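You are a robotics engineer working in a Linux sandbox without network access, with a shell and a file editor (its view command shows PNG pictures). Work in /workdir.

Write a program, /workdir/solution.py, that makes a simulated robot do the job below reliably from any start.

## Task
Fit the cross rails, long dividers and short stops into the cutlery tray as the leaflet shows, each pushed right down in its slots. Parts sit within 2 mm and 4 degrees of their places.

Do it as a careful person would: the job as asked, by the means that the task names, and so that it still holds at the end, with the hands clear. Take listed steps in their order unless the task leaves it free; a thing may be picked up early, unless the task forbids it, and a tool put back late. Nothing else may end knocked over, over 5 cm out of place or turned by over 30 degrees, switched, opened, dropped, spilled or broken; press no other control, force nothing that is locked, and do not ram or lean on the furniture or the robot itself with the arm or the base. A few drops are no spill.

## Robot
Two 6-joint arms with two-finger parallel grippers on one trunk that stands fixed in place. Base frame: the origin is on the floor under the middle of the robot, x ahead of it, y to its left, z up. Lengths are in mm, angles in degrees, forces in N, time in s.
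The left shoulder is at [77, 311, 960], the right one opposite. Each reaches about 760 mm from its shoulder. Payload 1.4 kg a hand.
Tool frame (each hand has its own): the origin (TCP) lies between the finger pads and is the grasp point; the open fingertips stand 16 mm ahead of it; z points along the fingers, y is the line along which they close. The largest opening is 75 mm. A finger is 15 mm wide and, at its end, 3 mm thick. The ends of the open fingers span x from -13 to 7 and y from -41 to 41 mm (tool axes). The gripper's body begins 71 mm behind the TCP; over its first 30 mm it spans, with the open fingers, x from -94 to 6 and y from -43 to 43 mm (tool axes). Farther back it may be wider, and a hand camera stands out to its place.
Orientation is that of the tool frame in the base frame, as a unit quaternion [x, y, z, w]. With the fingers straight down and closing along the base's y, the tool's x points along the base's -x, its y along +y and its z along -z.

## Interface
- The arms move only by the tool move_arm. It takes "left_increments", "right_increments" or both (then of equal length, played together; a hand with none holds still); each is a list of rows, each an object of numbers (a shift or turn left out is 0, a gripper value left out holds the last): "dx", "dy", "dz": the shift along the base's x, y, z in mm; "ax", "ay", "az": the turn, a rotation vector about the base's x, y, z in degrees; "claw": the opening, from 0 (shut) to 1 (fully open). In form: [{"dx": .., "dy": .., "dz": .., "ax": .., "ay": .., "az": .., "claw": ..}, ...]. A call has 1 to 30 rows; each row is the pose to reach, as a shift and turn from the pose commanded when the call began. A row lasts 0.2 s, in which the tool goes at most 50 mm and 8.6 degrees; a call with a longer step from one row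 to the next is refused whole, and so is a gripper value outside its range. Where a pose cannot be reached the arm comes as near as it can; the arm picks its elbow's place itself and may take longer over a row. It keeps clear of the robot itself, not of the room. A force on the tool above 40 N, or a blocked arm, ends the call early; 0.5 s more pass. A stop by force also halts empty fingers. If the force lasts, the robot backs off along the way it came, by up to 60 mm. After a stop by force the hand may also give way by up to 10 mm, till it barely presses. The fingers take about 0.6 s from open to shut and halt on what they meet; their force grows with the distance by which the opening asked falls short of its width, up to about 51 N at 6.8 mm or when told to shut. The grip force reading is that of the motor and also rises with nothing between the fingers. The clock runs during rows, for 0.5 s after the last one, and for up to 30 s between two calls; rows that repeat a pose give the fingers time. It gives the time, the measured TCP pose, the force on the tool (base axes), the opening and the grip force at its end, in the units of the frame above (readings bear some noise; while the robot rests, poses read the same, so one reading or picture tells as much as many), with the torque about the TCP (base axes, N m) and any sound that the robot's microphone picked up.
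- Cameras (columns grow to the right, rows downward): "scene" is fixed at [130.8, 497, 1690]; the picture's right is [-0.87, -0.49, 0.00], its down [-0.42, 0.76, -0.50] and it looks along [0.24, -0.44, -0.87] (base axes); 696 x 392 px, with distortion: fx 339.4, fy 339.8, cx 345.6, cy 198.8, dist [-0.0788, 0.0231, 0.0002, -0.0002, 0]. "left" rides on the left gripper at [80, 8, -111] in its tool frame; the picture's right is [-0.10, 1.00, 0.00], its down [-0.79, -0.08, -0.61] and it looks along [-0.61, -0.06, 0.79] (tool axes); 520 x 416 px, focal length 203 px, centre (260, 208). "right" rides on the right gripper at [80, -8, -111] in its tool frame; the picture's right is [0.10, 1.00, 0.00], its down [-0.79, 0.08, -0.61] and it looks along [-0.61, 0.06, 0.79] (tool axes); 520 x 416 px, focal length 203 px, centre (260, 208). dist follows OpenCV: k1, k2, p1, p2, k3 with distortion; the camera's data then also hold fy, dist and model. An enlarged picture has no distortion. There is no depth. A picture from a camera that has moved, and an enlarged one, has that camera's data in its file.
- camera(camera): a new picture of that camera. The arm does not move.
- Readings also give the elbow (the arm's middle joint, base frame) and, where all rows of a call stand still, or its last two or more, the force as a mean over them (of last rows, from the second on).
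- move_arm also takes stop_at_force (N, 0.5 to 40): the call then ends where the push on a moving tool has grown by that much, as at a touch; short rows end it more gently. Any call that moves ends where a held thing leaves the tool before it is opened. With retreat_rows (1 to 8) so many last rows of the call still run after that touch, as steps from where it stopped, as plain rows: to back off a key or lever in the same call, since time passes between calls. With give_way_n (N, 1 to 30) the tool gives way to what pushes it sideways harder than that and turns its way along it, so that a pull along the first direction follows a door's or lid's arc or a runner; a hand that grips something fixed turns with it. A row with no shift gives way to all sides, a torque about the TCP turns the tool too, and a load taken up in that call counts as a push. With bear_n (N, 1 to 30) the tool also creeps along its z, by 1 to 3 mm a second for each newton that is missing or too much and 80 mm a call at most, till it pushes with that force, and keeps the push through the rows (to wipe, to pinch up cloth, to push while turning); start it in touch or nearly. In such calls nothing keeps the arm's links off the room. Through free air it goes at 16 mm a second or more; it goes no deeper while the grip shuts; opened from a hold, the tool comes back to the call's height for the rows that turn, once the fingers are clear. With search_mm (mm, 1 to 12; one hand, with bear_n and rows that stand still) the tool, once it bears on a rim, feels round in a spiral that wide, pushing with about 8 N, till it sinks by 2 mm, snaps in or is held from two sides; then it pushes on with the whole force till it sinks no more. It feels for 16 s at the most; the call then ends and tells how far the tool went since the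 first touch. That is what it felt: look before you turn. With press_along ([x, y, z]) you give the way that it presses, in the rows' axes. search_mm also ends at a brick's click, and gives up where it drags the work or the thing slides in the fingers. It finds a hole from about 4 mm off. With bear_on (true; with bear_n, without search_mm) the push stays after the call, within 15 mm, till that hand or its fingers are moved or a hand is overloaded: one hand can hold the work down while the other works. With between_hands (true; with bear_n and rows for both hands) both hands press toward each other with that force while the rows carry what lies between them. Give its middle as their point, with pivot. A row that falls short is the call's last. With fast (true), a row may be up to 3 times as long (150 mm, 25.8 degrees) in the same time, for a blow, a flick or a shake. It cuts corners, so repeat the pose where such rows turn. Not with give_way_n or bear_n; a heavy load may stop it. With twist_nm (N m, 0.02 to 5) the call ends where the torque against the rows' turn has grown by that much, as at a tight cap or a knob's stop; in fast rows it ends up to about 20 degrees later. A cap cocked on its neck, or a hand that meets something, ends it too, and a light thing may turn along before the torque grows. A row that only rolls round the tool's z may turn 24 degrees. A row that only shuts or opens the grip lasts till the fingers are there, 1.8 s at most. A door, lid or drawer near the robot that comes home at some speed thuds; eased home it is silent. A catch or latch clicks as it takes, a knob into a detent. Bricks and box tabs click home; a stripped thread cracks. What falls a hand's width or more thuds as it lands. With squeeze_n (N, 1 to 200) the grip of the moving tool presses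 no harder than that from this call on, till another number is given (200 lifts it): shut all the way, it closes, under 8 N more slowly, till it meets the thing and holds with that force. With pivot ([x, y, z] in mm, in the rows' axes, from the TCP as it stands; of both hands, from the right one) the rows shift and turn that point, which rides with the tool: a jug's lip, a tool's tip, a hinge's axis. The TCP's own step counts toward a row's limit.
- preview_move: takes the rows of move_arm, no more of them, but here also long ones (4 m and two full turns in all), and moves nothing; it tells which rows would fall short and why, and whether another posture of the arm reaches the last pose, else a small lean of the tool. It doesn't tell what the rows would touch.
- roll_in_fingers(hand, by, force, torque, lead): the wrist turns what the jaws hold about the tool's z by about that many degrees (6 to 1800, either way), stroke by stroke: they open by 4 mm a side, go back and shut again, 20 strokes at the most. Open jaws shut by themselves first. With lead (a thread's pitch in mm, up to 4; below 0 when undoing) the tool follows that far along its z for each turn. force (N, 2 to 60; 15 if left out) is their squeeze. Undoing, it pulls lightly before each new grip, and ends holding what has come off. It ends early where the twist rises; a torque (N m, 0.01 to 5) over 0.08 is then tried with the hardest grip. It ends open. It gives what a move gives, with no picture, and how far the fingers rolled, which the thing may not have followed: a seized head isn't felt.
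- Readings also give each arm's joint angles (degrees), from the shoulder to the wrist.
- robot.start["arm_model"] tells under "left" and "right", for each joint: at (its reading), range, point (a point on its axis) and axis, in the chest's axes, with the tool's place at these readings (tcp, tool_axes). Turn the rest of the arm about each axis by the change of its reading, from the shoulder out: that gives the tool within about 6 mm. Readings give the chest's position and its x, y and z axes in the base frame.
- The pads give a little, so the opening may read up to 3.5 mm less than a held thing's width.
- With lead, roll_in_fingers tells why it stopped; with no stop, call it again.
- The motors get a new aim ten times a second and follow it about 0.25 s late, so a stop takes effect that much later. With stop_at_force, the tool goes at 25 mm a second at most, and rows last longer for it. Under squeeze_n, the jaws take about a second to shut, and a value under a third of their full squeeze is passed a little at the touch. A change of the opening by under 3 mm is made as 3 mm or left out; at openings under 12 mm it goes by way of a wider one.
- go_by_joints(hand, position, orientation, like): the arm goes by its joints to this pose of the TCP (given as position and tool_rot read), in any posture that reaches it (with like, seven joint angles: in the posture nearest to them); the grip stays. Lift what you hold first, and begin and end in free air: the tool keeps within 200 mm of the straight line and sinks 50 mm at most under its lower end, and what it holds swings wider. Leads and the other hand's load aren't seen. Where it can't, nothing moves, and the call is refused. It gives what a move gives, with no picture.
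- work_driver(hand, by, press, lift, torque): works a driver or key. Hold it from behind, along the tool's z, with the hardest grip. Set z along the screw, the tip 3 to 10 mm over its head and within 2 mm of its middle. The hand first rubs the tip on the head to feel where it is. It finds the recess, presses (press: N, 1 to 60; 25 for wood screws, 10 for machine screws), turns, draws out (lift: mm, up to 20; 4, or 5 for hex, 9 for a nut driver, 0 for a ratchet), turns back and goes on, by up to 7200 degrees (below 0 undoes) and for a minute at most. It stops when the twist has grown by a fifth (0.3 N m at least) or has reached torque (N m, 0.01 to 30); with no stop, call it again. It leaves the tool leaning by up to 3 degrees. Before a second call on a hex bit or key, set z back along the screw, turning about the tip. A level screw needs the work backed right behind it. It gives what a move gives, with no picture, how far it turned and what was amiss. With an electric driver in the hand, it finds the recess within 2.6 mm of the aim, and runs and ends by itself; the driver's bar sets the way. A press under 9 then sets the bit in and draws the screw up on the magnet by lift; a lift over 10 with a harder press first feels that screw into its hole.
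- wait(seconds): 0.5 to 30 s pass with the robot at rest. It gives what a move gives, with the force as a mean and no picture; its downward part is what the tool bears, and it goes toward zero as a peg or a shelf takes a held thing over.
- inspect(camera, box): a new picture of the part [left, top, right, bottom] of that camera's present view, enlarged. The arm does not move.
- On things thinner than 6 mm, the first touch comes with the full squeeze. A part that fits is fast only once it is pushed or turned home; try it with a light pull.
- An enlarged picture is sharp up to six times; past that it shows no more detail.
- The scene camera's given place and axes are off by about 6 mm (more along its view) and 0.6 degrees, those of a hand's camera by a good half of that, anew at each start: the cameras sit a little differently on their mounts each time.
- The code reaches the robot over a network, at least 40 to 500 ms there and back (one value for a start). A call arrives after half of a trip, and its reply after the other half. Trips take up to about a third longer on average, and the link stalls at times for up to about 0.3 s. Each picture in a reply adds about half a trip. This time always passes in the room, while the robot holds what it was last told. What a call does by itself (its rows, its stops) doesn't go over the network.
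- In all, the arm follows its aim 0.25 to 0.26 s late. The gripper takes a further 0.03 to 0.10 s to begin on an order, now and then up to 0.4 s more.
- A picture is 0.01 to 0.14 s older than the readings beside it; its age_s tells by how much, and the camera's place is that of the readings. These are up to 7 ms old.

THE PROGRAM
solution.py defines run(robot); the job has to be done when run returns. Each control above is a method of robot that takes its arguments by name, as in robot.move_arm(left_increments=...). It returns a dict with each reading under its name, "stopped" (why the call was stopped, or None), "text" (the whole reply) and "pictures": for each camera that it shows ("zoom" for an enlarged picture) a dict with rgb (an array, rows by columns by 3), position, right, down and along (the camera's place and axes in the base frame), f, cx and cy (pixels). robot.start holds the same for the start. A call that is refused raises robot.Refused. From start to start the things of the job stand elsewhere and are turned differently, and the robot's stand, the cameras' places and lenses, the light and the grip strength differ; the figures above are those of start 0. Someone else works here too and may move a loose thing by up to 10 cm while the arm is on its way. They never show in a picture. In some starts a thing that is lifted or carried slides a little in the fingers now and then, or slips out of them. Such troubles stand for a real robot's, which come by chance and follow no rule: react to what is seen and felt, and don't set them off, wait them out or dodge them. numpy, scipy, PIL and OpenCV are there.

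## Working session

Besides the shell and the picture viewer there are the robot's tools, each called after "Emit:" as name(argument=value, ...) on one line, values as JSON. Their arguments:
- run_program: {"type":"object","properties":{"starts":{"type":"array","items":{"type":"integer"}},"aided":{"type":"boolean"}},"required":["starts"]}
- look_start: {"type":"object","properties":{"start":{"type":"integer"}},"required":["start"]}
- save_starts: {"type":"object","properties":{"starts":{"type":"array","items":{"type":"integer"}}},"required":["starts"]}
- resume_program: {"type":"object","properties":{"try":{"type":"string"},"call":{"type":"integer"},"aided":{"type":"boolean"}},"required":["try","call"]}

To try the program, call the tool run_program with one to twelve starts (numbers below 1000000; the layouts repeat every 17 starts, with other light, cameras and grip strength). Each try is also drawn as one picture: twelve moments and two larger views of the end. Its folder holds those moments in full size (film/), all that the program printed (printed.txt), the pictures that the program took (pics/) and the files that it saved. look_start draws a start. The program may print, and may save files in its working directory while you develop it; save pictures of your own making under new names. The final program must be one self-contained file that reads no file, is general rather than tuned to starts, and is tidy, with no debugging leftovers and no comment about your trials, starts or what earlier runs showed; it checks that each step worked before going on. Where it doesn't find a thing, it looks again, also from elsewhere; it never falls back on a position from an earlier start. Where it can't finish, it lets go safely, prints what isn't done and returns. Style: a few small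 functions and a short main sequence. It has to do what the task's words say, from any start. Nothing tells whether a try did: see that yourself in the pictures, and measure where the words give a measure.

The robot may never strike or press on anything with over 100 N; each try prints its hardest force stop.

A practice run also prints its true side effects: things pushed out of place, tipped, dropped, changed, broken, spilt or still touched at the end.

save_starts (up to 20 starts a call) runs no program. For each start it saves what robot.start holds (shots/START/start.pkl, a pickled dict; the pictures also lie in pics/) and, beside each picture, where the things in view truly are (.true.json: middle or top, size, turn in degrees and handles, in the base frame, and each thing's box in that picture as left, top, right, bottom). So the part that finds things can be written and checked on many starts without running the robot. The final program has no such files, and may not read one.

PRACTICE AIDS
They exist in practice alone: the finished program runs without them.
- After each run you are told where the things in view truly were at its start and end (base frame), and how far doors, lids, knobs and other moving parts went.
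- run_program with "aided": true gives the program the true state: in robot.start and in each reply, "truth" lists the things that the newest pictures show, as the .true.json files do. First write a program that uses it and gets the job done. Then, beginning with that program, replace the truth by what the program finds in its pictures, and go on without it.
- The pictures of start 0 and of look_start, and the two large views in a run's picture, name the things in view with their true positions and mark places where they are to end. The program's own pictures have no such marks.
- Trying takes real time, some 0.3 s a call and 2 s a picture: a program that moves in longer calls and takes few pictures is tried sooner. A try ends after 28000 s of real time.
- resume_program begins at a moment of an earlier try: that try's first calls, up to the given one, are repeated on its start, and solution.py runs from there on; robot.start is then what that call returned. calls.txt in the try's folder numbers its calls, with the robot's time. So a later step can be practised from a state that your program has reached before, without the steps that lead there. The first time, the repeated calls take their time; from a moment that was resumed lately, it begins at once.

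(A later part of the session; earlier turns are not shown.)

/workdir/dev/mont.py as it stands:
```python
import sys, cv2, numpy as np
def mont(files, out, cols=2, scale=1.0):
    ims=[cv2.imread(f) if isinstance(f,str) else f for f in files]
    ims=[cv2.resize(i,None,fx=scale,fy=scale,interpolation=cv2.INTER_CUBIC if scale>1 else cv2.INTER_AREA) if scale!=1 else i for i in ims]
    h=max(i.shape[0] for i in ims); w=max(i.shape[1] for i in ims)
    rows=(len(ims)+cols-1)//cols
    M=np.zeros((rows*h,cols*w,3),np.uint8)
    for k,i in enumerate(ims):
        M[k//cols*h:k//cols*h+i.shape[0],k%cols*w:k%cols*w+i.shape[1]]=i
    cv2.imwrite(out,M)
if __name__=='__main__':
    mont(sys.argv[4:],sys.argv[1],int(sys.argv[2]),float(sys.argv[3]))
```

```bash
cd /tmp/sim; n=$(grep -n "SAID Trying" log.txt | head -1 | cut -d: -f1); sed -n "$((n-12)),$((n))p" log.txt | cut -c1-200; grep "found name=short" log.txt | cut -c1-200; grep lengthwise log.txt | tail -22 | cut -c1-100
```

```text
[234] d202_part.jpg share=0.91 moved=[-0.  -0.1  0.2  0.   0.3  0. ]
[234] d203_part.jpg share=0.91 moved=[-0.  -0.1  0.2  0.   0.3  0. ]
[234] state x=-0.01 y=[-0.1 -0.1] h=[0.3 0.1] home=0.91 err=[-94.6 -67.2   1.2   0. ]
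[234] ===== name=short stop arm=left cost=10.38 seat=[50.  25.8] width=56.0 lean=35.0 giver=0
[235] post tool=[469.4 142.6 946.8] heading=-30.0 joints=[20.8 27.4 78.5 53.9 86.9 -8.4] cost=2.19 options=50
[237] d204_eye.jpg share=0.92 moved=[ 0.1  0.5 -1.2 -0.1 -0.6 -0. ]
[239] d205_eye.jpg share=0.92 moved=[-0.5  1.3  1.5 -0.1  0.3 -0.5]
[239] d206_part.jpg share=0.74 moved=[ 0.1 -0.1 -0.3 -0.4  0.1  0.1]
[239] d207_part.jpg share=0.74 moved=[ 0.1 -0.1 -0.3 -0.4  0.1  0.1]
[239] lengthwise share=0.74 moved=[-0.  -0.   0.1 -0.2  0.  -0. ]
[241] d208_part.jpg share=0.91 moved=[ 0.4 -0.9  0.9  0.1  0.1  0. ]
[243] shut miss=[-0. -0.  0. -0.  0. -0.] w=0.0
[243] SAID Trying again: the fingers missed a short stop.
[26] found name=short stop share=0.98 views=2 at=[463.3 207.1 744.3  -0.   -0.1  90. ] err=[ -0.4  -0.1  -0.7   0.1  -0.1 180. ]
[26] found name=short stop share=0.98 views=2 at=[518.1 206.7 744.8   0.1   0.   90. ] err=[ -0.   -0.3  -0.2   0.1   0.2 180. ]
[26] found name=short stop share=0.91 views=2 at=[573.2 206.6 745.1  -0.1  -0.1  89.8] err=[  0.1  -0.2   0.1  -0.   -0.2 179.8]
[26] found name=short stop share=0.88 views=2 at=[628.2 206.7 745.2   0.1  -0.1  90. ] err=[   0.1   -0.2    0.2   -0.1    0.  -180. ]
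[26] lengthwise share=0.89 moved=[-0. -0.  0.  0.  0.  0.]
[26] lengthwise share=0.71 moved=[ 0. -0.  0. -0. -0.  0.]
[26] lengthwise share=0.98 moved=[-0.1 -0.   0.  -0.   0.  -0. ]
[26] lengthwise share=0.75 moved=[ 0.1  0.   0.1 -0.   0.  -0. ]
[26] lengthwise share=0.4 moved=[ 0.  0.  0. -0. -0. -0.]
[26] lengthwise share=0.98 moved=[ 0. -0. -0. -0. -0.  0.]
[26] lengthwise share=0.98 moved=[ 0.   0.   0.   0.1 -0.  -0. ]
[26] lengthwise share=0.91 moved=[-0.  -0.   0.  -0.1  0.  -0. ]
[26] lengthwise share=0.88 moved=[ 0.  0.  0. -0. -0.  0.]
[30] lengthwise share=0.92 moved=[-0.1 -0.   0.1 -0.   0.  -0. ]
[30] lengthwise share=0.91 moved=[ 0.   0.  -0.1  0.  -0.   0. ]
[32] lengthwise share=0.99 moved=[-0.  -0.  -0.   0.   0.1 -0. ]
[61] lengthwise share=0.96 moved=[-0.2  0.   0.1  0.   0.1  0. ]
[91] lengthwise share=0.97 moved=[-0.3 -0.   0.1 -0.  -0.  -0. ]
[120] lengthwise share=0.96 moved=[-0.1  0.   0.  -0.  -0.  -0. ]
[149] lengthwise share=0.97 moved=[ 0.1 -0.  -0.  -0.1 -0.   0. ]
[195] lengthwise share=0.92 moved=[-0.   0.   0.1 -0.1  0.  -0. ]
[239] lengthwise share=0.74 moved=[-0.  -0.   0.1 -0.2  0.  -0. ]
[255] lengthwise share=0.98 moved=[ 0.  0.  0.  0. -0.  0.]
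[259] lengthwise share=0.98 moved=[-0.  0.  0. -0. -0. -0.]
[298] lengthwise share=0.97 moved=[-0.  0.  0.  0.  0.  0.]
[342] lengthwise share=1.0 moved=[ 0.  0. -0.  0. -0.  0.]
```

Emit:
run_program(starts=[212,213,214,215,216,217,218,219,220,221,222,223])

```text
start 212: the program ran to its end; ended at 681 s after 430 calls; force stops 0; side effects: none; picture: runs/027_start212/film.png
truly, at the start (base frame, mm): cutlery tray middle [445.0, 35.0, 768.0], turned -90.0 degrees; cross rail middle [445.0, -120.0, 756.0], turned 0.0 degrees; cross rail middle [445.0, -160.0, 756.0], turned 0.0 degrees; long divider middle [445.0, -200.0, 770.0], turned -90.0 degrees; long divider middle [445.0, -240.0, 770.0], turned -90.0 degrees; long divider middle [445.0, -280.0, 770.0], turned -90.0 degrees; short stop middle [363.0, 207.0, 770.0], turned -90.0 degrees; short stop middle [418.0, 207.0, 770.0], turned -90.0 degrees; short stop middle [473.0, 207.0, 770.0], turned -90.0 degrees; short stop middle [528.0, 207.0, 770.0], turned -90.0 degrees; brown mailer front wall middle [308.0, 520.0, 741.0], turned to 0.0 degrees (shut 90.0, open 0.0); brown mailer right front ear middle [309.0, 410.0, 741.0], turned to -0.0 degrees (shut 90.0, open 0.0); brown mailer middle [395.0, 520.0, 741.0], turned -90.0 degrees; brown mailer right outer wall middle [395.0, 401.0, 741.0], turned to -0.0 degrees (shut 90.0, open 0.0); brown mailer left front ear middle [309.0, 630.0, 741.0], turned to -0.0 degrees (shut 90.0, open 0.0); brown mailer right wall top middle [395.0, 367.0, 741.0], turned to 0.0 degrees (shut 90.0, open 0.0)
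truly, at the end (base frame, mm): cutlery tray middle [445.0, 35.0, 768.0], turned -90.0 degrees; cross rail middle [435.0, 35.0, 757.0], turned 90.0 degrees; cross rail middle [355.0, 35.0, 757.0], turned 90.0 degrees; long divider middle [445.0, 87.0, 771.0], turned -90.0 degrees; long divider middle [446.0, 35.0, 771.0], turned -90.0 degrees; long divider middle [445.0, -16.0, 771.0], turned -90.0 degrees; short stop middle [495.0, -43.0, 771.0], turned -91.0 degrees; short stop middle [540.0, 9.0, 772.0], turned -90.0 degrees; short stop middle [495.0, 61.0, 772.0], turned -89.0 degrees; short stop middle [540.0, 112.0, 771.0], turned -90.0 degrees; brown mailer right front ear middle [309.0, 410.0, 741.0], turned to -0.0 degrees (shut 90.0, open 0.0); brown mailer right outer wall middle [395.0, 401.0, 741.0], turned to -0.0 degrees (shut 90.0, open 0.0); brown mailer front wall middle [308.0, 520.0, 741.0], turned to 0.0 degrees (shut 90.0, open 0.0); brown mailer right wall top middle [395.0, 367.0, 741.0], turned to 0.0 degrees (shut 90.0, open 0.0); brown mailer right inner wall middle [395.0, 334.0, 741.0], turned to 0.0 degrees (shut 90.0, open 0.0); brown mailer middle [395.0, 520.0, 741.0], turned -90.0 degrees
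truly, parts that move: brown mailer front wall turns from 90 (shut) to 0 (open) degrees: 0 at the start, 0 to 0 on the way, 0 at the end; brown mailer right front ear turns from 90 (shut) to 0 (open) degrees: -0 at the start, -0 to -0 on the way, -0 at the end; brown mailer right outer wall turns from 90 (shut) to 0 (open) degrees: -0 at the start, -0 to -0 on the way, -0 at the end; brown mailer left front ear turns from 90 (shut) to 0 (open) degrees: -0 at the start, -0 to -0 on the way, -0 at the end; brown mailer right wall top turns from 90 (shut) to 0 (open) degrees: 0 at the start, 0 to 0 on the way, 0 at the end; brown mailer right inner wall turns from 90 (shut) to 0 (open) degrees: 0 at the start, 0 to 0 on the way, 0 at the end; brown mailer right back ear turns from 90 (shut) to 0 (open) degrees: 0 at the start, 0 to 0 on the way, 0 at the end; brown mailer right lid wing turns from 90 (shut) to 0 (open) degrees: 0 at the start, 0 to 0 on the way, 0 at the end
All nine parts are seated.

start 213: the program ran to its end; ended at 1448 s after 810 calls; force stops 0; side effects: none; picture: runs/027_start213/film.png
truly, at the start (base frame, mm): cutlery tray middle [345.0, -165.0, 768.0], turned -90.0 degrees; cross rail middle [345.0, -320.0, 756.0], turned 0.0 degrees; cross rail middle [329.0, -360.0, 756.0], turned 0.0 degrees; long divider middle [345.0, -400.0, 770.0], turned -90.0 degrees; long divider middle [345.0, -440.0, 770.0], turned -90.0 degrees; long divider middle [386.0, -504.0, 765.0], turned -91.0 degrees; short stop middle [263.0, 7.0, 770.0], turned -90.0 degrees; short stop middle [318.0, 7.0, 770.0], turned -90.0 degrees; short stop middle [373.0, 7.0, 770.0], turned -90.0 degrees; short stop middle [428.0, 7.0, 770.0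], turned -90.0 degrees; brown mailer middle [295.0, 320.0, 741.0], turned -90.0 degrees; brown mailer back wall middle [382.0, 320.0, 741.0], turned to -0.0 degrees (shut 90.0, open 0.0); brown mailer left outer wall middle [295.0, 439.0, 741.0], turned to -0.0 degrees (shut 90.0, open 0.0); brown mailer left back ear middle [381.0, 430.0, 741.0], turned to 0.0 degrees (shut 90.0, open 0.0); brown mailer front wall middle [208.0, 320.0, 741.0], turned to 0.0 degrees (shut 90.0, open 0.0); brown mailer left wall top middle [295.0, 473.0, 741.0], turned to 0.0 degrees (shut 90.0, open 0.0)
truly, at the end (base frame, mm): cutlery tray middle [345.0, -165.0, 768.0], turned -90.0 degrees; cross rail middle [255.0, -165.0, 757.0], turned -90.0 degrees; cross rail middle [335.0, -165.0, 757.0], turned 90.0 degrees; long divider middle [345.0, -113.0, 771.0], turned -90.0 degrees; long divider middle [344.0, -165.0, 771.0], turned -90.0 degrees; long divider middle [345.0, -216.0, 771.0], turned -90.0 degrees; short stop middle [394.0, -241.0, 771.0], turned -90.0 degrees; short stop middle [395.0, -139.0, 771.0], turned -90.0 degrees; short stop middle [439.0, -190.0, 772.0], turned -90.0 degrees; short stop middle [440.0, -88.0, 771.0], turned -90.0 degrees; brown mailer left back ear middle [381.0, 430.0, 741.0], turned to 0.0 degrees (shut 90.0, open 0.0); brown mailer middle [295.0, 320.0, 741.0], turned -90.0 degrees; brown mailer back wall middle [382.0, 320.0, 741.0], turned to -0.0 degrees (shut 90.0, open 0.0); brown mailer left lid wing middle [468.0, 419.0, 741.0], turned to 0.0 degrees (shut 90.0, open 0.0); brown mailer lid middle [468.0, 320.0, 741.0], turned to -0.0 degrees (shut 90.0, open 0.0); brown mailer right outer wall middle [295.0, 201.0, 741.0], turned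 to -0.0 degrees (shut 90.0, open 0.0)
truly, parts that move: brown mailer back wall turns from 90 (shut) to 0 (open) degrees: -0 at the start, -0 to -0 on the way, -0 at the end; brown mailer left outer wall turns from 90 (shut) to 0 (open) degrees: -0 at the start, -0 to -0 on the way, -0 at the end; brown mailer left back ear turns from 90 (shut) to 0 (open) degrees: 0 at the start, 0 to 0 on the way, 0 at the end; brown mailer front wall turns from 90 (shut) to 0 (open) degrees: 0 at the start, 0 to 0 on the way, 0 at the end; brown mailer left wall top turns from 90 (shut) to 0 (open) degrees: 0 at the start, 0 to 0 on the way, 0 at the end; brown mailer right outer wall turns from 90 (shut) to 0 (open) degrees: -0 at the start, -0 to -0 on the way, -0 at the end; brown mailer right wall top turns from 90 (shut) to 0 (open) degrees: 0 at the start, 0 to 0 on the way, 0 at the end; brown mailer right back ear turns from 90 (shut) to 0 (open) degrees: 0 at the start, 0 to 0 on the way, 0 at the end
Trying again: a cross rail has slid down in the fingers.
Trying again: a cross rail slipped out of the fingers.
Trying again: the fingers missed a cross rail.
Trying again: the hand does not get to a cross rail.
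Trying again: the fingers missed a cross rail.
Trying again: a cross rail is not seen right down in its slots.
All nine parts are seated.

start 214: the program ran to its end; ended at 881 s after 459 calls; force stops 0; side effects: none; picture: runs/027_start214/film.png
truly, at the start (base frame, mm): cutlery tray middle [445.0, 35.0, 768.0], turned -90.0 degrees; cross rail middle [445.0, -120.0, 756.0], turned 0.0 degrees; cross rail middle [445.0, -160.0, 756.0], turned 0.0 degrees; long divider middle [445.0, -200.0, 770.0], turned -90.0 degrees; long divider middle [445.0, -240.0, 770.0], turned -90.0 degrees; long divider middle [462.0, -307.0, 765.0], turned -90.0 degrees; short stop middle [363.0, 207.0, 770.0], turned -90.0 degrees; short stop middle [418.0, 207.0, 770.0], turned -90.0 degrees; short stop middle [473.0, 207.0, 770.0], turned -90.0 degrees; short stop middle [528.0, 207.0, 770.0], turned -90.0 degrees; brown mailer right inner wall middle [395.0, 334.0, 741.0], turned to 0.0 degrees (shut 90.0, open 0.0); brown mailer right wall top middle [395.0, 367.0, 741.0], turned to 0.0 degrees (shut 90.0, open 0.0); brown mailer right front ear middle [309.0, 410.0, 741.0], turned to -0.0 degrees (shut 90.0, open 0.0); brown mailer right outer wall middle [395.0, 401.0, 741.0], turned to -0.0 degrees (shut 90.0, open 0.0); brown mailer right back ear middle [481.0, 410.0, 741.0], turned to 0.0 degrees (shut 90.0, open 0.0); brown mailer front wall middle [308.0, 520.0, 741.0], turned to 0.0 degrees (shut 90.0, open 0.0)
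truly, at the end (base frame, mm): cutlery tray middle [445.0, 35.0, 768.0], turned -90.0 degrees; cross rail middle [435.0, 35.0, 757.0], turned 90.0 degrees; cross rail middle [355.0, 35.0, 757.0], turned 90.0 degrees; long divider middle [444.0, 87.0, 771.0], turned -90.0 degrees; long divider middle [444.0, 35.0, 771.0], turned -90.0 degrees; long divider middle [445.0, -16.0, 771.0], turned -90.0 degrees; short stop middle [495.0, -43.0, 771.0], turned -90.0 degrees; short stop middle [494.0, 61.0, 771.0], turned -90.0 degrees; short stop middle [539.0, 10.0, 772.0], turned -90.0 degrees; short stop middle [540.0, 112.0, 771.0], turned -90.0 degrees; brown mailer right front ear middle [309.0, 410.0, 741.0], turned to -0.0 degrees (shut 90.0, open 0.0); brown mailer right outer wall middle [395.0, 401.0, 741.0], turned to -0.0 degrees (shut 90.0, open 0.0); brown mailer right inner wall middle [395.0, 334.0, 741.0], turned to 0.0 degrees (shut 90.0, open 0.0); brown mailer middle [395.0, 520.0, 741.0], turned -90.0 degrees; brown mailer right back ear middle [481.0, 410.0, 741.0], turned to 0.0 degrees (shut 90.0, open 0.0); brown mailer back wall middle [482.0, 520.0, 741.0], turned to -0.0 degrees (shut 90.0, open 0.0)
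truly, parts that move: brown mailer right inner wall turns from 90 (shut) to 0 (open) degrees: 0 at the start, 0 to 0 on the way, 0 at the end; brown mailer right wall top turns from 90 (shut) to 0 (open) degrees: 0 at the start, 0 to 0 on the way, 0 at the end; brown mailer right front ear turns from 90 (shut) to 0 (open) degrees: -0 at the start, -0 to -0 on the way, -0 at the end; brown mailer right outer wall turns from 90 (shut) to 0 (open) degrees: -0 at the start, -0 to -0 on the way, -0 at the end; brown mailer right back ear turns from 90 (shut) to 0 (open) degrees: 0 at the start, 0 to 0 on the way, 0 at the end; brown mailer front wall turns from 90 (shut) to 0 (open) degrees: 0 at the start, 0 to 0 on the way, 0 at the end; brown mailer right lid wing turns from 90 (shut) to 0 (open) degrees: 0 at the start, 0 to 0 on the way, 0 at the end; brown mailer back wall turns from 90 (shut) to 0 (open) degrees: -0 at the start, -0 to -0 on the way, -0 at the end
Trying again: a long divider slipped out of the fingers.
All nine parts are seated.

start 215: the program ran to its end; ended at 737 s after 426 calls; force stops 0; side effects: none; picture: runs/027_start215/film.png
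truly, at the start (base frame, mm): cutlery tray middle [445.0, 35.0, 768.0], turned -90.0 degrees; cross rail middle [445.0, -120.0, 756.0], turned 0.0 degrees; cross rail middle [445.0, -160.0, 756.0], turned 0.0 degrees; long divider middle [445.0, -200.0, 770.0], turned -90.0 degrees; long divider middle [445.0, -240.0, 770.0], turned -90.0 degrees; long divider middle [445.0, -280.0, 770.0], turned -90.0 degrees; short stop middle [363.0, 207.0, 770.0], turned -90.0 degrees; short stop middle [418.0, 207.0, 770.0], turned -90.0 degrees; short stop middle [473.0, 207.0, 770.0], turned -90.0 degrees; short stop middle [528.0, 207.0, 770.0], turned -90.0 degrees; brown mailer right inner wall middle [395.0, 334.0, 741.0], turned to 0.0 degrees (shut 90.0, open 0.0); brown mailer right wall top middle [395.0, 367.0, 741.0], turned to 0.0 degrees (shut 90.0, open 0.0); brown mailer right front ear middle [309.0, 410.0, 741.0], turned to -0.0 degrees (shut 90.0, open 0.0); brown mailer right outer wall middle [395.0, 401.0, 741.0], turned to -0.0 degrees (shut 90.0, open 0.0); brown mailer right back ear middle [481.0, 410.0, 741.0], turned to 0.0 degrees (shut 90.0, open 0.0)
truly, at the end (base frame, mm): cutlery tray middle [445.0, 35.0, 768.0], turned -90.0 degrees; cross rail middle [435.0, 35.0, 757.0], turned 90.0 degrees; cross rail middle [355.0, 35.0, 757.0], turned 90.0 degrees; long divider middle [445.0, 87.0, 771.0], turned -90.0 degrees; long divider middle [445.0, 35.0, 771.0], turned -90.0 degrees; long divider middle [445.0, -16.0, 771.0], turned -90.0 degrees; short stop middle [495.0, -42.0, 771.0], turned -90.0 degrees; short stop middle [540.0, 9.0, 772.0], turned -90.0 degrees; short stop middle [494.0, 62.0, 772.0], turned -90.0 degrees; short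 stop middle [540.0, 112.0, 771.0], turned -90.0 degrees; brown mailer right outer wall middle [395.0, 401.0, 741.0], turned to -0.0 degrees (shut 90.0, open 0.0); brown mailer right wall top middle [395.0, 367.0, 741.0], turned to 0.0 degrees (shut 90.0, open 0.0); brown mailer right inner wall middle [395.0, 334.0, 741.0], turned to 0.0 degrees (shut 90.0, open 0.0); brown mailer right back ear middle [481.0, 410.0, 741.0], turned to 0.0 degrees (shut 90.0, open 0.0); brown mailer right lid wing middle [568.0, 421.0, 741.0], turned to 0.0 degrees (shut 90.0, open 0.0); brown mailer lid middle [567.0, 520.0, 741.0], turned to -0.0 degrees (shut 90.0, open 0.0)
truly, parts that move: brown mailer right inner wall turns from 90 (shut) to 0 (open) degrees: 0 at the start, 0 to 0 on the way, 0 at the end; brown mailer right wall top turns from 90 (shut) to 0 (open) degrees: 0 at the start, 0 to 0 on the way, 0 at the end; brown mailer right front ear turns from 90 (shut) to 0 (open) degrees: -0 at the start, -0 to -0 on the way, -0 at the end; brown mailer right outer wall turns from 90 (shut) to 0 (open) degrees: -0 at the start, -0 to -0 on the way, -0 at the end; brown mailer right back ear turns from 90 (shut) to 0 (open) degrees: 0 at the start, 0 to 0 on the way, 0 at the end; brown mailer front wall turns from 90 (shut) to 0 (open) degrees: 0 at the start, 0 to 0 on the way, 0 at the end; brown mailer right lid wing turns from 90 (shut) to 0 (open) degrees: 0 at the start, 0 to 0 on the way, 0 at the end; brown mailer back wall turns from 90 (shut) to 0 (open) degrees: -0 at the start, -0 to -0 on the way, -0 at the end
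All nine parts are seated.

start 216: the program ran to its end; ended at 674 s after 441 calls; force stops 0; side effects: none; picture: runs/027_start216/film.png
truly, at the start (base frame, mm): cutlery tray middle [345.0, -165.0, 768.0], turned -90.0 degrees; cross rail middle [345.0, -320.0, 756.0], turned 0.0 degrees; cross rail middle [345.0, -360.0, 756.0], turned 0.0 degrees; long divider middle [345.0, -400.0, 770.0], turned -90.0 degrees; long divider middle [345.0, -440.0, 770.0], turned -90.0 degrees; long divider middle [384.0, -501.0, 765.0], turned -86.0 degrees; short stop middle [263.0, 7.0, 770.0], turned -90.0 degrees; short stop middle [318.0, 7.0, 770.0], turned -90.0 degrees; short stop middle [373.0, 7.0, 770.0], turned -90.0 degrees; short stop middle [428.0, 7.0, 770.0], turned -90.0 degrees; brown mailer middle [295.0, 320.0, 741.0], turned -90.0 degrees; brown mailer back wall middle [382.0, 320.0, 741.0], turned to -0.0 degrees (shut 90.0, open 0.0); brown mailer left outer wall middle [295.0, 439.0, 741.0], turned to -0.0 degrees (shut 90.0, open 0.0); brown mailer left back ear middle [381.0, 430.0, 741.0], turned to 0.0 degrees (shut 90.0, open 0.0); brown mailer front wall middle [208.0, 320.0, 741.0], turned to 0.0 degrees (shut 90.0, open 0.0); brown mailer left wall top middle [295.0, 473.0, 741.0], turned to 0.0 degrees (shut 90.0, open 0.0)
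truly, at the end (base frame, mm): cutlery tray middle [345.0, -165.0, 768.0], turned -90.0 degrees; cross rail middle [335.0, -165.0, 757.0], turned 90.0 degrees; cross rail middle [255.0, -165.0, 757.0], turned 90.0 degrees; long divider middle [345.0, -113.0, 771.0], turned -90.0 degrees; long divider middle [344.0, -165.0, 771.0], turned -90.0 degrees; long divider middle [345.0, -216.0, 771.0], turned -90.0 degrees; short stop middle [395.0, -241.0, 771.0], turned -90.0 degrees; short stop middle [395.0, -139.0, 771.0], turned -90.0 degrees; short stop middle [439.0, -190.0, 771.0], turned -90.0 degrees; short stop middle [440.0, -88.0, 771.0], turned -90.0 degrees; brown mailer left outer wall middle [295.0, 439.0, 741.0], turned to -0.0 degrees (shut 90.0, open 0.0); brown mailer left front ear middle [209.0, 430.0, 741.0], turned to -0.0 degrees (shut 90.0, open 0.0); brown mailer left wall top middle [295.0, 473.0, 741.0], turned to 0.0 degrees (shut 90.0, open 0.0); brown mailer middle [295.0, 320.0, 741.0], turned -90.0 degrees; brown mailer left inner wall middle [295.0, 506.0, 741.0], turned to 0.0 degrees (shut 90.0, open 0.0); brown mailer front wall middle [208.0, 320.0, 741.0], turned to 0.0 degrees (shut 90.0, open 0.0)
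truly, parts that move: brown mailer back wall turns from 90 (shut) to 0 (open) degrees: -0 at the start, -0 to -0 on the way, -0 at the end; brown mailer left outer wall turns from 90 (shut) to 0 (open) degrees: -0 at the start, -0 to -0 on the way, -0 at the end; brown mailer left back ear turns from 90 (shut) to 0 (open) degrees: 0 at the start, 0 to 0 on the way, 0 at the end; brown mailer front wall turns from 90 (shut) to 0 (open) degrees: 0 at the start, 0 to 0 on the way, 0 at the end; brown mailer left wall top turns from 90 (shut) to 0 (open) degrees: 0 at the start, 0 to 0 on the way, 0 at the end; brown mailer right outer wall turns from 90 (shut) to 0 (open) degrees: -0 at the start, -0 to -0 on the way, -0 at the end; brown mailer right wall top turns from 90 (shut) to 0 (open) degrees: 0 at the start, 0 to 0 on the way, 0 at the end; brown mailer right back ear turns from 90 (shut) to 0 (open) degrees: 0 at the start, 0 to 0 on the way, 0 at the end
All nine parts are seated.

start 217: the program ran to its end; ended at 819 s after 478 calls; force stops 0; side effects: none; picture: runs/027_start217/film.png
truly, at the start (base frame, mm): cutlery tray middle [396.0, 163.0, 768.0], turned -45.0 degrees; cross rail middle [506.0, 53.0, 756.0], turned 45.0 degrees; cross rail middle [534.0, 25.0, 756.0], turned 45.0 degrees; long divider middle [562.0, -3.0, 770.0], turned -45.0 degrees; long divider middle [590.0, -32.0, 770.0], turned -45.0 degrees; long divider middle [619.0, -60.0, 770.0], turned -45.0 degrees; short stop middle [216.0, 226.0, 770.0], turned -45.0 degrees; short stop middle [255.0, 265.0, 770.0], turned -45.0 degrees; short stop middle [294.0, 304.0, 770.0], turned -45.0 degrees; short stop middle [333.0, 343.0, 770.0], turned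 -45.0 degrees; brown mailer right inner wall middle [149.0, 339.0, 741.0], turned to 0.0 degrees (shut 90.0, open 0.0); brown mailer right wall top middle [126.0, 362.0, 741.0], turned to 0.0 degrees (shut 90.0, open 0.0); brown mailer right outer wall middle [102.0, 386.0, 741.0], turned to -0.0 degrees (shut 90.0, open 0.0); brown mailer right back ear middle [156.0, 453.0, 741.0], turned to 0.0 degrees (shut 90.0, open 0.0); brown mailer right lid wing middle [210.0, 522.0, 741.0], turned to 0.0 degrees (shut 90.0, open 0.0); cutlery tray leaflet middle [619.0, 380.0, 873.0], turned -30.0 degrees
truly, at the end (base frame, mm): cutlery tray middle [396.0, 163.0, 768.0], turned -45.0 degrees; cross rail middle [389.0, 156.0, 757.0], turned 135.0 degrees; cross rail middle [332.0, 99.0, 757.0], turned 135.0 degrees; long divider middle [396.0, 162.0, 771.0], turned -45.0 degrees; long divider middle [432.0, 127.0, 771.0], turned -45.0 degrees; long divider middle [359.0, 199.0, 771.0], turned -45.0 degrees; short stop middle [413.0, 216.0, 771.0], turned -45.0 degrees; short stop middle [486.0, 144.0, 771.0], turned -45.0 degrees; short stop middle [481.0, 212.0, 772.0], turned -44.0 degrees; short stop middle [408.0, 284.0, 771.0], turned -45.0 degrees; brown mailer right lid wing middle [210.0, 522.0, 741.0], turned to 0.0 degrees (shut 90.0, open 0.0); brown mailer right back ear middle [156.0, 453.0, 741.0], turned to 0.0 degrees (shut 90.0, open 0.0); brown mailer right inner wall middle [149.0, 339.0, 741.0], turned to 0.0 degrees (shut 90.0, open 0.0); brown mailer right wall top middle [126.0, 362.0, 741.0], turned to 0.0 degrees (shut 90.0, open 0.0); brown mailer right outer wall middle [102.0, 386.0, 741.0], turned to -0.0 degrees (shut 90.0, open 0.0);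 brown mailer lid middle [139.0, 592.0, 741.0], turned to -0.0 degrees (shut 90.0, open 0.0)
truly, parts that move: brown mailer right inner wall turns from 90 (shut) to 0 (open) degrees: 0 at the start, 0 to 0 on the way, 0 at the end; brown mailer right wall top turns from 90 (shut) to 0 (open) degrees: 0 at the start, 0 to 0 on the way, 0 at the end; brown mailer right outer wall turns from 90 (shut) to 0 (open) degrees: -0 at the start, -0 to -0 on the way, -0 at the end; brown mailer right back ear turns from 90 (shut) to 0 (open) degrees: 0 at the start, 0 to 0 on the way, 0 at the end; brown mailer right lid wing turns from 90 (shut) to 0 (open) degrees: 0 at the start, 0 to 0 on the way, 0 at the end; brown mailer lid turns from 90 (shut) to 0 (open) degrees: -0 at the start, -0 to -0 on the way, -0 at the end; brown mailer right front ear turns from 90 (shut) to 0 (open) degrees: -0 at the start, -0 to -0 on the way, -0 at the end; brown mailer back wall turns from 90 (shut) to 0 (open) degrees: -0 at the start, -0 to -0 on the way, -0 at the end
All nine parts are seated.

start 218: the program ran to its end; ended at 1247 s after 787 calls; force stops 0; side effects: none; picture: runs/027_start218/film.png
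truly, at the start (base frame, mm): cutlery tray middle [545.0, 35.0, 768.0], turned -90.0 degrees; cross rail middle [545.0, -120.0, 756.0], turned 0.0 degrees; cross rail middle [545.0, -160.0, 756.0], turned 0.0 degrees; long divider middle [545.0, -200.0, 770.0], turned -90.0 degrees; long divider middle [545.0, -240.0, 770.0], turned -90.0 degrees; long divider middle [547.0, -304.0, 765.0], turned -90.0 degrees; short stop middle [463.0, 207.0, 770.0], turned -90.0 degrees; short stop middle [518.0, 207.0, 770.0], turned -90.0 degrees; short stop middle [573.0, 207.0, 770.0], turned -90.0 degrees; short stop middle [628.0, 207.0, 770.0], turned -90.0 degrees; brown mailer front wall middle [408.0, 520.0, 741.0], turned to 0.0 degrees (shut 90.0, open 0.0); brown mailer right front ear middle [409.0, 410.0, 741.0], turned to -0.0 degrees (shut 90.0, open 0.0); brown mailer left front ear middle [409.0, 630.0, 741.0], turned to -0.0 degrees (shut 90.0, open 0.0); brown mailer middle [495.0, 520.0, 741.0], turned -90.0 degrees; brown mailer right outer wall middle [495.0, 401.0, 741.0], turned to -0.0 degrees (shut 90.0, open 0.0); brown mailer right wall top middle [495.0, 367.0, 741.0], turned to 0.0 degrees (shut 90.0, open 0.0)
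truly, at the end (base frame, mm): cutlery tray middle [512.0, 34.0, 768.0], turned -89.0 degrees; cross rail middle [502.0, 34.0, 757.0], turned 91.0 degrees; cross rail middle [422.0, 32.0, 757.0], turned 91.0 degrees; long divider middle [510.0, 86.0, 771.0], turned -89.0 degrees; long divider middle [511.0, 34.0, 771.0], turned -89.0 degrees; long divider middle [513.0, -18.0, 771.0], turned -89.0 degrees; short stop middle [561.0, 62.0, 771.0], turned -89.0 degrees; short stop middle [605.0, 113.0, 771.0], turned -89.0 degrees; short stop middle [608.0, 11.0, 772.0], turned -89.0 degrees; short stop middle [564.0, -42.0, 772.0], turned -88.0 degrees; brown mailer right front ear middle [409.0, 410.0, 741.0], turned to -0.0 degrees (shut 90.0, open 0.0); brown mailer front wall middle [408.0, 520.0, 741.0], turned to 0.0 degrees (shut 90.0, open 0.0); brown mailer right outer wall middle [495.0, 401.0, 741.0], turned to -0.0 degrees (shut 90.0, open 0.0); brown mailer right wall top middle [495.0, 367.0, 741.0], turned to 0.0 degrees (shut 90.0, open 0.0); brown mailer right inner wall middle [495.0, 334.0, 741.0], turned to 0.0 degrees (shut 90.0, open 0.0); brown mailer middle [495.0, 520.0, 741.0], turned -90.0 degrees
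truly, parts that move: brown mailer front wall turns from 90 (shut) to 0 (open) degrees: 0 at the start, 0 to 0 on the way, 0 at the end; brown mailer right front ear turns from 90 (shut) to 0 (open) degrees: -0 at the start, -0 to -0 on the way, -0 at the end; brown mailer left front ear turns from 90 (shut) to 0 (open) degrees: -0 at the start, -0 to -0 on the way, -0 at the end; brown mailer right outer wall turns from 90 (shut) to 0 (open) degrees: -0 at the start, -0 to -0 on the way, -0 at the end; brown mailer right wall top turns from 90 (shut) to 0 (open) degrees: 0 at the start, 0 to 0 on the way, 0 at the end; brown mailer right inner wall turns from 90 (shut) to 0 (open) degrees: 0 at the start, 0 to 0 on the way, 0 at the end; brown mailer right back ear turns from 90 (shut) to 0 (open) degrees: 0 at the start, 0 to 0 on the way, 0 at the end; brown mailer right lid wing turns from 90 (shut) to 0 (open) degrees: 0 at the start, 0 to 0 on the way, 0 at the end
Trying again: a cross rail is not seen right down in its slots.
Trying again: neither camera sees the tray.
Trying again: a short stop does not go into its slots.
All nine parts are seated.

start 219: the program ran to its end; ended at 586 s after 418 calls; force stops 0; side effects: none; picture: runs/027_start219/film.png
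truly, at the start (base frame, mm): cutlery tray middle [445.0, 35.0, 768.0], turned -90.0 degrees; cross rail middle [445.0, -120.0, 756.0], turned 0.0 degrees; cross rail middle [445.0, -160.0, 756.0], turned 0.0 degrees; long divider middle [445.0, -200.0, 770.0], turned -90.0 degrees; long divider middle [445.0, -240.0, 770.0], turned -90.0 degrees; long divider middle [554.0, -301.0, 765.0], turned -88.0 degrees; short stop middle [363.0, 207.0, 770.0], turned -90.0 degrees; short stop middle [418.0, 207.0, 770.0], turned -90.0 degrees; short stop middle [473.0, 207.0, 770.0], turned -90.0 degrees; short stop middle [528.0, 207.0, 770.0], turned -90.0 degrees; brown mailer right inner wall middle [395.0, 334.0, 741.0], turned to 0.0 degrees (shut 90.0, open 0.0); brown mailer right wall top middle [395.0, 367.0, 741.0], turned to 0.0 degrees (shut 90.0, open 0.0); brown mailer right outer wall middle [395.0, 401.0, 741.0], turned to -0.0 degrees (shut 90.0, open 0.0); brown mailer right front ear middle [309.0, 410.0, 741.0], turned to -0.0 degrees (shut 90.0, open 0.0); brown mailer right back ear middle [481.0, 410.0, 741.0], turned to 0.0 degrees (shut 90.0, open 0.0); brown mailer right lid wing middle [568.0, 420.0, 741.0], turned to 0.0 degrees (shut 90.0, open 0.0)
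truly, at the end (base frame, mm): cutlery tray middle [445.0, 35.0, 768.0], turned -90.0 degrees; cross rail middle [355.0, 35.0, 757.0], turned 90.0 degrees; cross rail middle [435.0, 35.0, 757.0], turned 90.0 degrees; long divider middle [445.0, 87.0, 771.0], turned -90.0 degrees; long divider middle [445.0, -16.0, 771.0], turned -90.0 degrees; long divider middle [444.0, 35.0, 771.0], turned -90.0 degrees; short stop middle [495.0, -43.0, 771.0], turned -91.0 degrees; short stop middle [495.0, 61.0, 771.0], turned -90.0 degrees; short stop middle [540.0, 113.0, 771.0], turned -90.0 degrees; short stop middle [539.0, 10.0, 772.0], turned -90.0 degrees; brown mailer right front ear middle [309.0, 410.0, 741.0], turned to -0.0 degrees (shut 90.0, open 0.0); brown mailer front wall middle [308.0, 520.0, 741.0], turned to 0.0 degrees (shut 90.0, open 0.0); brown mailer right outer wall middle [395.0, 401.0, 741.0], turned to -0.0 degrees (shut 90.0, open 0.0); brown mailer right wall top middle [395.0, 367.0, 741.0], turned to 0.0 degrees (shut 90.0, open 0.0); brown mailer right inner wall middle [395.0, 334.0, 741.0], turned to 0.0 degrees (shut 90.0, open 0.0); brown mailer middle [395.0, 520.0, 741.0], turned -90.0 degrees
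truly, parts that move: brown mailer right inner wall turns from 90 (shut) to 0 (open) degrees: 0 at the start, 0 to 0 on the way, 0 at the end; brown mailer right wall top turns from 90 (shut) to 0 (open) degrees: 0 at the start, 0 to 0 on the way, 0 at the end; brown mailer right outer wall turns from 90 (shut) to 0 (open) degrees: -0 at the start, -0 to -0 on the way, -0 at the end; brown mailer right front ear turns from 90 (shut) to 0 (open) degrees: -0 at the start, -0 to -0 on the way, -0 at the end; brown mailer right back ear turns from 90 (shut) to 0 (open) degrees: 0 at the start, 0 to 0 on the way, 0 at the end; brown mailer right lid wing turns from 90 (shut) to 0 (open) degrees: 0 at the start, 0 to 0 on the way, 0 at the end; brown mailer front wall turns from 90 (shut) to 0 (open) degrees: 0 at the start, 0 to 0 on the way, 0 at the end
All nine parts are seated.

start 220: the program ran to its end; ended at 697 s after 447 calls; force stops 0; side effects: none; picture: runs/027_start220/film.png
truly, at the start (base frame, mm): cutlery tray middle [445.0, 35.0, 768.0], turned -90.0 degrees; cross rail middle [496.0, -96.0, 751.0], turned -1.0 degrees; cross rail middle [445.0, -160.0, 756.0], turned 0.0 degrees; long divider middle [445.0, -200.0, 770.0], turned -90.0 degrees; long divider middle [445.0, -240.0, 770.0], turned -90.0 degrees; long divider middle [445.0, -280.0, 770.0], turned -90.0 degrees; short stop middle [363.0, 207.0, 770.0], turned -90.0 degrees; short stop middle [418.0, 207.0, 770.0], turned -90.0 degrees; short stop middle [473.0, 207.0, 770.0], turned -90.0 degrees; short stop middle [528.0, 207.0, 770.0], turned -90.0 degrees; brown mailer right inner wall middle [395.0, 334.0, 741.0], turned to 0.0 degrees (shut 90.0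, open 0.0); brown mailer right wall top middle [395.0, 367.0, 741.0], turned to 0.0 degrees (shut 90.0, open 0.0); brown mailer right front ear middle [309.0, 410.0, 741.0], turned to -0.0 degrees (shut 90.0, open 0.0); brown mailer right outer wall middle [395.0, 401.0, 741.0], turned to -0.0 degrees (shut 90.0, open 0.0); brown mailer right back ear middle [481.0, 410.0, 741.0], turned to 0.0 degrees (shut 90.0, open 0.0); brown mailer front wall middle [308.0, 520.0, 741.0], turned to 0.0 degrees (shut 90.0, open 0.0)
truly, at the end (base frame, mm): cutlery tray middle [445.0, 35.0, 768.0], turned -90.0 degrees; cross rail middle [435.0, 35.0, 757.0], turned 90.0 degrees; cross rail middle [355.0, 35.0, 757.0], turned 90.0 degrees; long divider middle [444.0, 87.0, 771.0], turned -90.0 degrees; long divider middle [444.0, 35.0, 771.0], turned -90.0 degrees; long divider middle [445.0, -16.0, 771.0], turned -90.0 degrees; short stop middle [495.0, -42.0, 771.0], turned -91.0 degrees; short stop middle [494.0, 61.0, 771.0], turned -90.0 degrees; short stop middle [540.0, 113.0, 771.0], turned -90.0 degrees; short stop middle [539.0, 10.0, 771.0], turned -90.0 degrees; brown mailer right front ear middle [309.0, 410.0, 741.0], turned to -0.0 degrees (shut 90.0, open 0.0); brown mailer front wall middle [308.0, 520.0, 741.0], turned to 0.0 degrees (shut 90.0, open 0.0); brown mailer right outer wall middle [395.0, 401.0, 741.0], turned to -0.0 degrees (shut 90.0, open 0.0); brown mailer right wall top middle [395.0, 367.0, 741.0], turned to 0.0 degrees (shut 90.0, open 0.0); brown mailer right inner wall middle [395.0, 334.0, 741.0], turned to 0.0 degrees (shut 90.0, open 0.0); brown mailer middle [395.0, 520.0, 741.0], turned -90.0 degrees
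truly, parts that move: brown mailer right inner wall turns from 90 (shut) to 0 (open) degrees: 0 at the start, 0 to 0 on the way, 0 at the end; brown mailer right wall top turns from 90 (shut) to 0 (open) degrees: 0 at the start, 0 to 0 on the way, 0 at the end; brown mailer right front ear turns from 90 (shut) to 0 (open) degrees: -0 at the start, -0 to -0 on the way, -0 at the end; brown mailer right outer wall turns from 90 (shut) to 0 (open) degrees: -0 at the start, -0 to -0 on the way, -0 at the end; brown mailer right back ear turns from 90 (shut) to 0 (open) degrees: 0 at the start, 0 to 0 on the way, 0 at the end; brown mailer front wall turns from 90 (shut) to 0 (open) degrees: 0 at the start, 0 to 0 on the way, 0 at the end; brown mailer right lid wing turns from 90 (shut) to 0 (open) degrees: 0 at the start, 0 to 0 on the way, 0 at the end
All nine parts are seated.

start 221: the program ran to its end; ended at 687 s after 468 calls; force stops 0; side effects: none; picture: runs/027_start221/film.png
truly, at the start (base frame, mm): cutlery tray middle [545.0, 35.0, 768.0], turned -90.0 degrees; cross rail middle [545.0, -120.0, 756.0], turned 0.0 degrees; cross rail middle [545.0, -160.0, 756.0], turned 0.0 degrees; long divider middle [545.0, -200.0, 770.0], turned -90.0 degrees; long divider middle [545.0, -240.0, 770.0], turned -90.0 degrees; long divider middle [545.0, -280.0, 770.0], turned -90.0 degrees; short stop middle [463.0, 207.0, 770.0], turned -90.0 degrees; short stop middle [518.0, 207.0, 770.0], turned -90.0 degrees; short stop middle [573.0, 207.0, 770.0], turned -90.0 degrees; short stop middle [628.0, 207.0, 770.0], turned -90.0 degrees; brown mailer front wall middle [408.0, 520.0, 741.0], turned to 0.0 degrees (shut 90.0, open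 0.0); brown mailer right front ear middle [409.0, 410.0, 741.0], turned to -0.0 degrees (shut 90.0, open 0.0); brown mailer left front ear middle [409.0, 630.0, 741.0], turned to -0.0 degrees (shut 90.0, open 0.0); brown mailer middle [495.0, 520.0, 741.0], turned -90.0 degrees; brown mailer right outer wall middle [495.0, 401.0, 741.0], turned to -0.0 degrees (shut 90.0, open 0.0); brown mailer right wall top middle [495.0, 367.0, 741.0], turned to 0.0 degrees (shut 90.0, open 0.0)
truly, at the end (base frame, mm): cutlery tray middle [539.0, 39.0, 768.0], turned -89.0 degrees; cross rail middle [529.0, 39.0, 757.0], turned 91.0 degrees; cross rail middle [449.0, 38.0, 757.0], turned 91.0 degrees; long divider middle [538.0, 91.0, 771.0], turned -89.0 degrees; long divider middle [538.0, 39.0, 771.0], turned -89.0 degrees; long divider middle [540.0, -12.0, 771.0], turned -89.0 degrees; short stop middle [633.0, 117.0, 771.0], turned -89.0 degrees; short stop middle [634.0, 14.0, 771.0], turned -89.0 degrees; short stop middle [591.0, -38.0, 771.0], turned -89.0 degrees; short stop middle [589.0, 66.0, 772.0], turned -90.0 degrees; brown mailer right front ear middle [409.0, 410.0, 741.0], turned to -0.0 degrees (shut 90.0, open 0.0); brown mailer front wall middle [408.0, 520.0, 741.0], turned to 0.0 degrees (shut 90.0, open 0.0); brown mailer right outer wall middle [495.0, 401.0, 741.0], turned to -0.0 degrees (shut 90.0, open 0.0); brown mailer middle [495.0, 520.0, 741.0], turned -90.0 degrees; brown mailer left front ear middle [409.0, 630.0, 741.0], turned to -0.0 degrees (shut 90.0, open 0.0); brown mailer right back ear middle [581.0, 410.0, 741.0], turned to 0.0 degrees (shut 90.0, open 0.0)
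truly, parts that move: brown mailer front wall turns from 90 (shut) to 0 (open) degrees: 0 at the start, 0 to 0 on the way, 0 at the end; brown mailer right front ear turns from 90 (shut) to 0 (open) degrees: -0 at the start, -0 to -0 on the way, -0 at the end; brown mailer left front ear turns from 90 (shut) to 0 (open) degrees: -0 at the start, -0 to -0 on the way, -0 at the end; brown mailer right outer wall turns from 90 (shut) to 0 (open) degrees: -0 at the start, -0 to -0 on the way, -0 at the end; brown mailer right wall top turns from 90 (shut) to 0 (open) degrees: 0 at the start, 0 to 0 on the way, 0 at the end; brown mailer right inner wall turns from 90 (shut) to 0 (open) degrees: 0 at the start, 0 to 0 on the way, 0 at the end; brown mailer right back ear turns from 90 (shut) to 0 (open) degrees: 0 at the start, 0 to 0 on the way, 0 at the end; brown mailer right lid wing turns from 90 (shut) to 0 (open) degrees: 0 at the start, 0 to 0 on the way, 0 at the end
All nine parts are seated.

start 222: the program ran to its end; ended at 664 s after 429 calls; force stops 0; side effects: none; picture: runs/027_start222/film.png
truly, at the start (base frame, mm): cutlery tray middle [345.0, -165.0, 768.0], turned -90.0 degrees; cross rail middle [345.0, -320.0, 756.0], turned 0.0 degrees; cross rail middle [345.0, -360.0, 756.0], turned 0.0 degrees; long divider middle [345.0, -400.0, 770.0], turned -90.0 degrees; long divider middle [345.0, -440.0, 770.0], turned -90.0 degrees; long divider middle [385.0, -504.0, 765.0], turned -89.0 degrees; short stop middle [263.0, 7.0, 770.0], turned -90.0 degrees; short stop middle [318.0, 7.0, 770.0], turned -90.0 degrees; short stop middle [373.0, 7.0, 770.0], turned -90.0 degrees; short stop middle [428.0, 7.0, 770.0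], turned -90.0 degrees; brown mailer middle [295.0, 320.0, 741.0], turned -90.0 degrees; brown mailer back wall middle [382.0, 320.0, 741.0], turned to -0.0 degrees (shut 90.0, open 0.0); brown mailer left outer wall middle [295.0, 439.0, 741.0], turned to -0.0 degrees (shut 90.0, open 0.0); brown mailer left back ear middle [381.0, 430.0, 741.0], turned to 0.0 degrees (shut 90.0, open 0.0); brown mailer front wall middle [208.0, 320.0, 741.0], turned to 0.0 degrees (shut 90.0, open 0.0); brown mailer left wall top middle [295.0, 473.0, 741.0], turned to 0.0 degrees (shut 90.0, open 0.0)
truly, at the end (base frame, mm): cutlery tray middle [345.0, -165.0, 768.0], turned -90.0 degrees; cross rail middle [335.0, -165.0, 757.0], turned 90.0 degrees; cross rail middle [255.0, -165.0, 757.0], turned 90.0 degrees; long divider middle [344.0, -113.0, 771.0], turned -90.0 degrees; long divider middle [344.0, -165.0, 771.0], turned -90.0 degrees; long divider middle [345.0, -216.0, 771.0], turned -90.0 degrees; short stop middle [394.0, -138.0, 772.0], turned -90.0 degrees; short stop middle [439.0, -190.0, 772.0], turned -90.0 degrees; short stop middle [395.0, -241.0, 771.0], turned -90.0 degrees; short stop middle [440.0, -88.0, 771.0], turned -90.0 degrees; brown mailer middle [295.0, 320.0, 741.0], turned -90.0 degrees; brown mailer back wall middle [382.0, 320.0, 741.0], turned to -0.0 degrees (shut 90.0, open 0.0); brown mailer right outer wall middle [295.0, 201.0, 741.0], turned to -0.0 degrees (shut 90.0, open 0.0); brown mailer lid middle [467.0, 320.0, 741.0], turned to -0.0 degrees (shut 90.0, open 0.0); brown mailer right back ear middle [381.0, 210.0, 741.0], turned to 0.0 degrees (shut 90.0, open 0.0); brown mailer right wall top middle [295.0, 167.0, 741.0],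 turned to 0.0 degrees (shut 90.0, open 0.0)
truly, parts that move: brown mailer back wall turns from 90 (shut) to 0 (open) degrees: -0 at the start, -0 to -0 on the way, -0 at the end; brown mailer left outer wall turns from 90 (shut) to 0 (open) degrees: -0 at the start, -0 to -0 on the way, -0 at the end; brown mailer left back ear turns from 90 (shut) to 0 (open) degrees: 0 at the start, 0 to 0 on the way, 0 at the end; brown mailer front wall turns from 90 (shut) to 0 (open) degrees: 0 at the start, 0 to 0 on the way, 0 at the end; brown mailer left wall top turns from 90 (shut) to 0 (open) degrees: 0 at the start, 0 to 0 on the way, 0 at the end; brown mailer right outer wall turns from 90 (shut) to 0 (open) degrees: -0 at the start, -0 to -0 on the way, -0 at the end; brown mailer right wall top turns from 90 (shut) to 0 (open) degrees: 0 at the start, 0 to 0 on the way, 0 at the end; brown mailer right back ear turns from 90 (shut) to 0 (open) degrees: 0 at the start, 0 to 0 on the way, 0 at the end
All nine parts are seated.

start 223: the program ran to its end; ended at 607 s after 421 calls; force stops 0; side effects: none; picture: runs/027_start223/film.png
truly, at the start (base frame, mm): cutlery tray middle [445.0, 35.0, 768.0], turned -90.0 degrees; cross rail middle [445.0, -120.0, 756.0], turned 0.0 degrees; cross rail middle [445.0, -160.0, 756.0], turned 0.0 degrees; long divider middle [445.0, -200.0, 770.0], turned -90.0 degrees; long divider middle [445.0, -240.0, 770.0], turned -90.0 degrees; long divider middle [450.0, -307.0, 765.0], turned -91.0 degrees; short stop middle [363.0, 207.0, 770.0], turned -90.0 degrees; short stop middle [418.0, 207.0, 770.0], turned -90.0 degrees; short stop middle [473.0, 207.0, 770.0], turned -90.0 degrees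; short stop middle [528.0, 207.0, 770.0], turned -90.0 degrees; brown mailer right inner wall middle [395.0, 334.0, 741.0], turned to 0.0 degrees (shut 90.0, open 0.0); brown mailer right wall top middle [395.0, 367.0, 741.0], turned to 0.0 degrees (shut 90.0, open 0.0); brown mailer right outer wall middle [395.0, 401.0, 741.0], turned to -0.0 degrees (shut 90.0, open 0.0); brown mailer right front ear middle [309.0, 410.0, 741.0], turned to -0.0 degrees (shut 90.0, open 0.0); brown mailer right back ear middle [481.0, 410.0, 741.0], turned to 0.0 degrees (shut 90.0, open 0.0); brown mailer right lid wing middle [568.0, 420.0, 741.0], turned to 0.0 degrees (shut 90.0, open 0.0)
truly, at the end (base frame, mm): cutlery tray middle [445.0, 35.0, 768.0], turned -90.0 degrees; cross rail middle [435.0, 35.0, 757.0], turned 90.0 degrees; cross rail middle [355.0, 35.0, 757.0], turned 90.0 degrees; long divider middle [445.0, 87.0, 771.0], turned -90.0 degrees; long divider middle [445.0, 35.0, 771.0], turned -90.0 degrees; long divider middle [445.0, -16.0, 771.0], turned -90.0 degrees; short stop middle [495.0, -43.0, 772.0], turned -90.0 degrees; short stop middle [494.0, 61.0, 772.0], turned -89.0 degrees; short stop middle [540.0, 10.0, 772.0], turned -90.0 degrees; short stop middle [540.0, 113.0, 771.0], turned -90.0 degrees; brown mailer right front ear middle [309.0, 410.0, 741.0], turned to -0.0 degrees (shut 90.0, open 0.0); brown mailer front wall middle [308.0, 520.0, 741.0], turned to 0.0 degrees (shut 90.0, open 0.0); brown mailer right outer wall middle [395.0, 401.0, 741.0], turned to -0.0 degrees (shut 90.0, open 0.0); brown mailer right wall top middle [395.0, 367.0, 741.0], turned to 0.0 degrees (shut 90.0, open 0.0); brown mailer right inner wall middle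 [395.0, 334.0, 741.0], turned to 0.0 degrees (shut 90.0, open 0.0); brown mailer middle [395.0, 520.0, 741.0], turned -90.0 degrees
truly, parts that move: brown mailer right inner wall turns from 90 (shut) to 0 (open) degrees: 0 at the start, 0 to 0 on the way, 0 at the end; brown mailer right wall top turns from 90 (shut) to 0 (open) degrees: 0 at the start, 0 to 0 on the way, 0 at the end; brown mailer right outer wall turns from 90 (shut) to 0 (open) degrees: -0 at the start, -0 to -0 on the way, -0 at the end; brown mailer right front ear turns from 90 (shut) to 0 (open) degrees: -0 at the start, -0 to -0 on the way, -0 at the end; brown mailer right back ear turns from 90 (shut) to 0 (open) degrees: 0 at the start, 0 to 0 on the way, 0 at the end; brown mailer right lid wing turns from 90 (shut) to 0 (open) degrees: 0 at the start, 0 to 0 on the way, 0 at the end; brown mailer front wall turns from 90 (shut) to 0 (open) degrees: 0 at the start, 0 to 0 on the way, 0 at the end
All nine parts are seated.
```

```bash
cd /workdir/runs; ls 027_start218; ls 027_start218/pics | wc -l; python3 ../dev/mont.py /tmp/m.png 4 0.55 $(ls 027_start218/pics/*.png | awk 'NR%34==5' | head -12)
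```

```text
calls.txt
film
film.png
pics
printed.txt
solution.py
626
```

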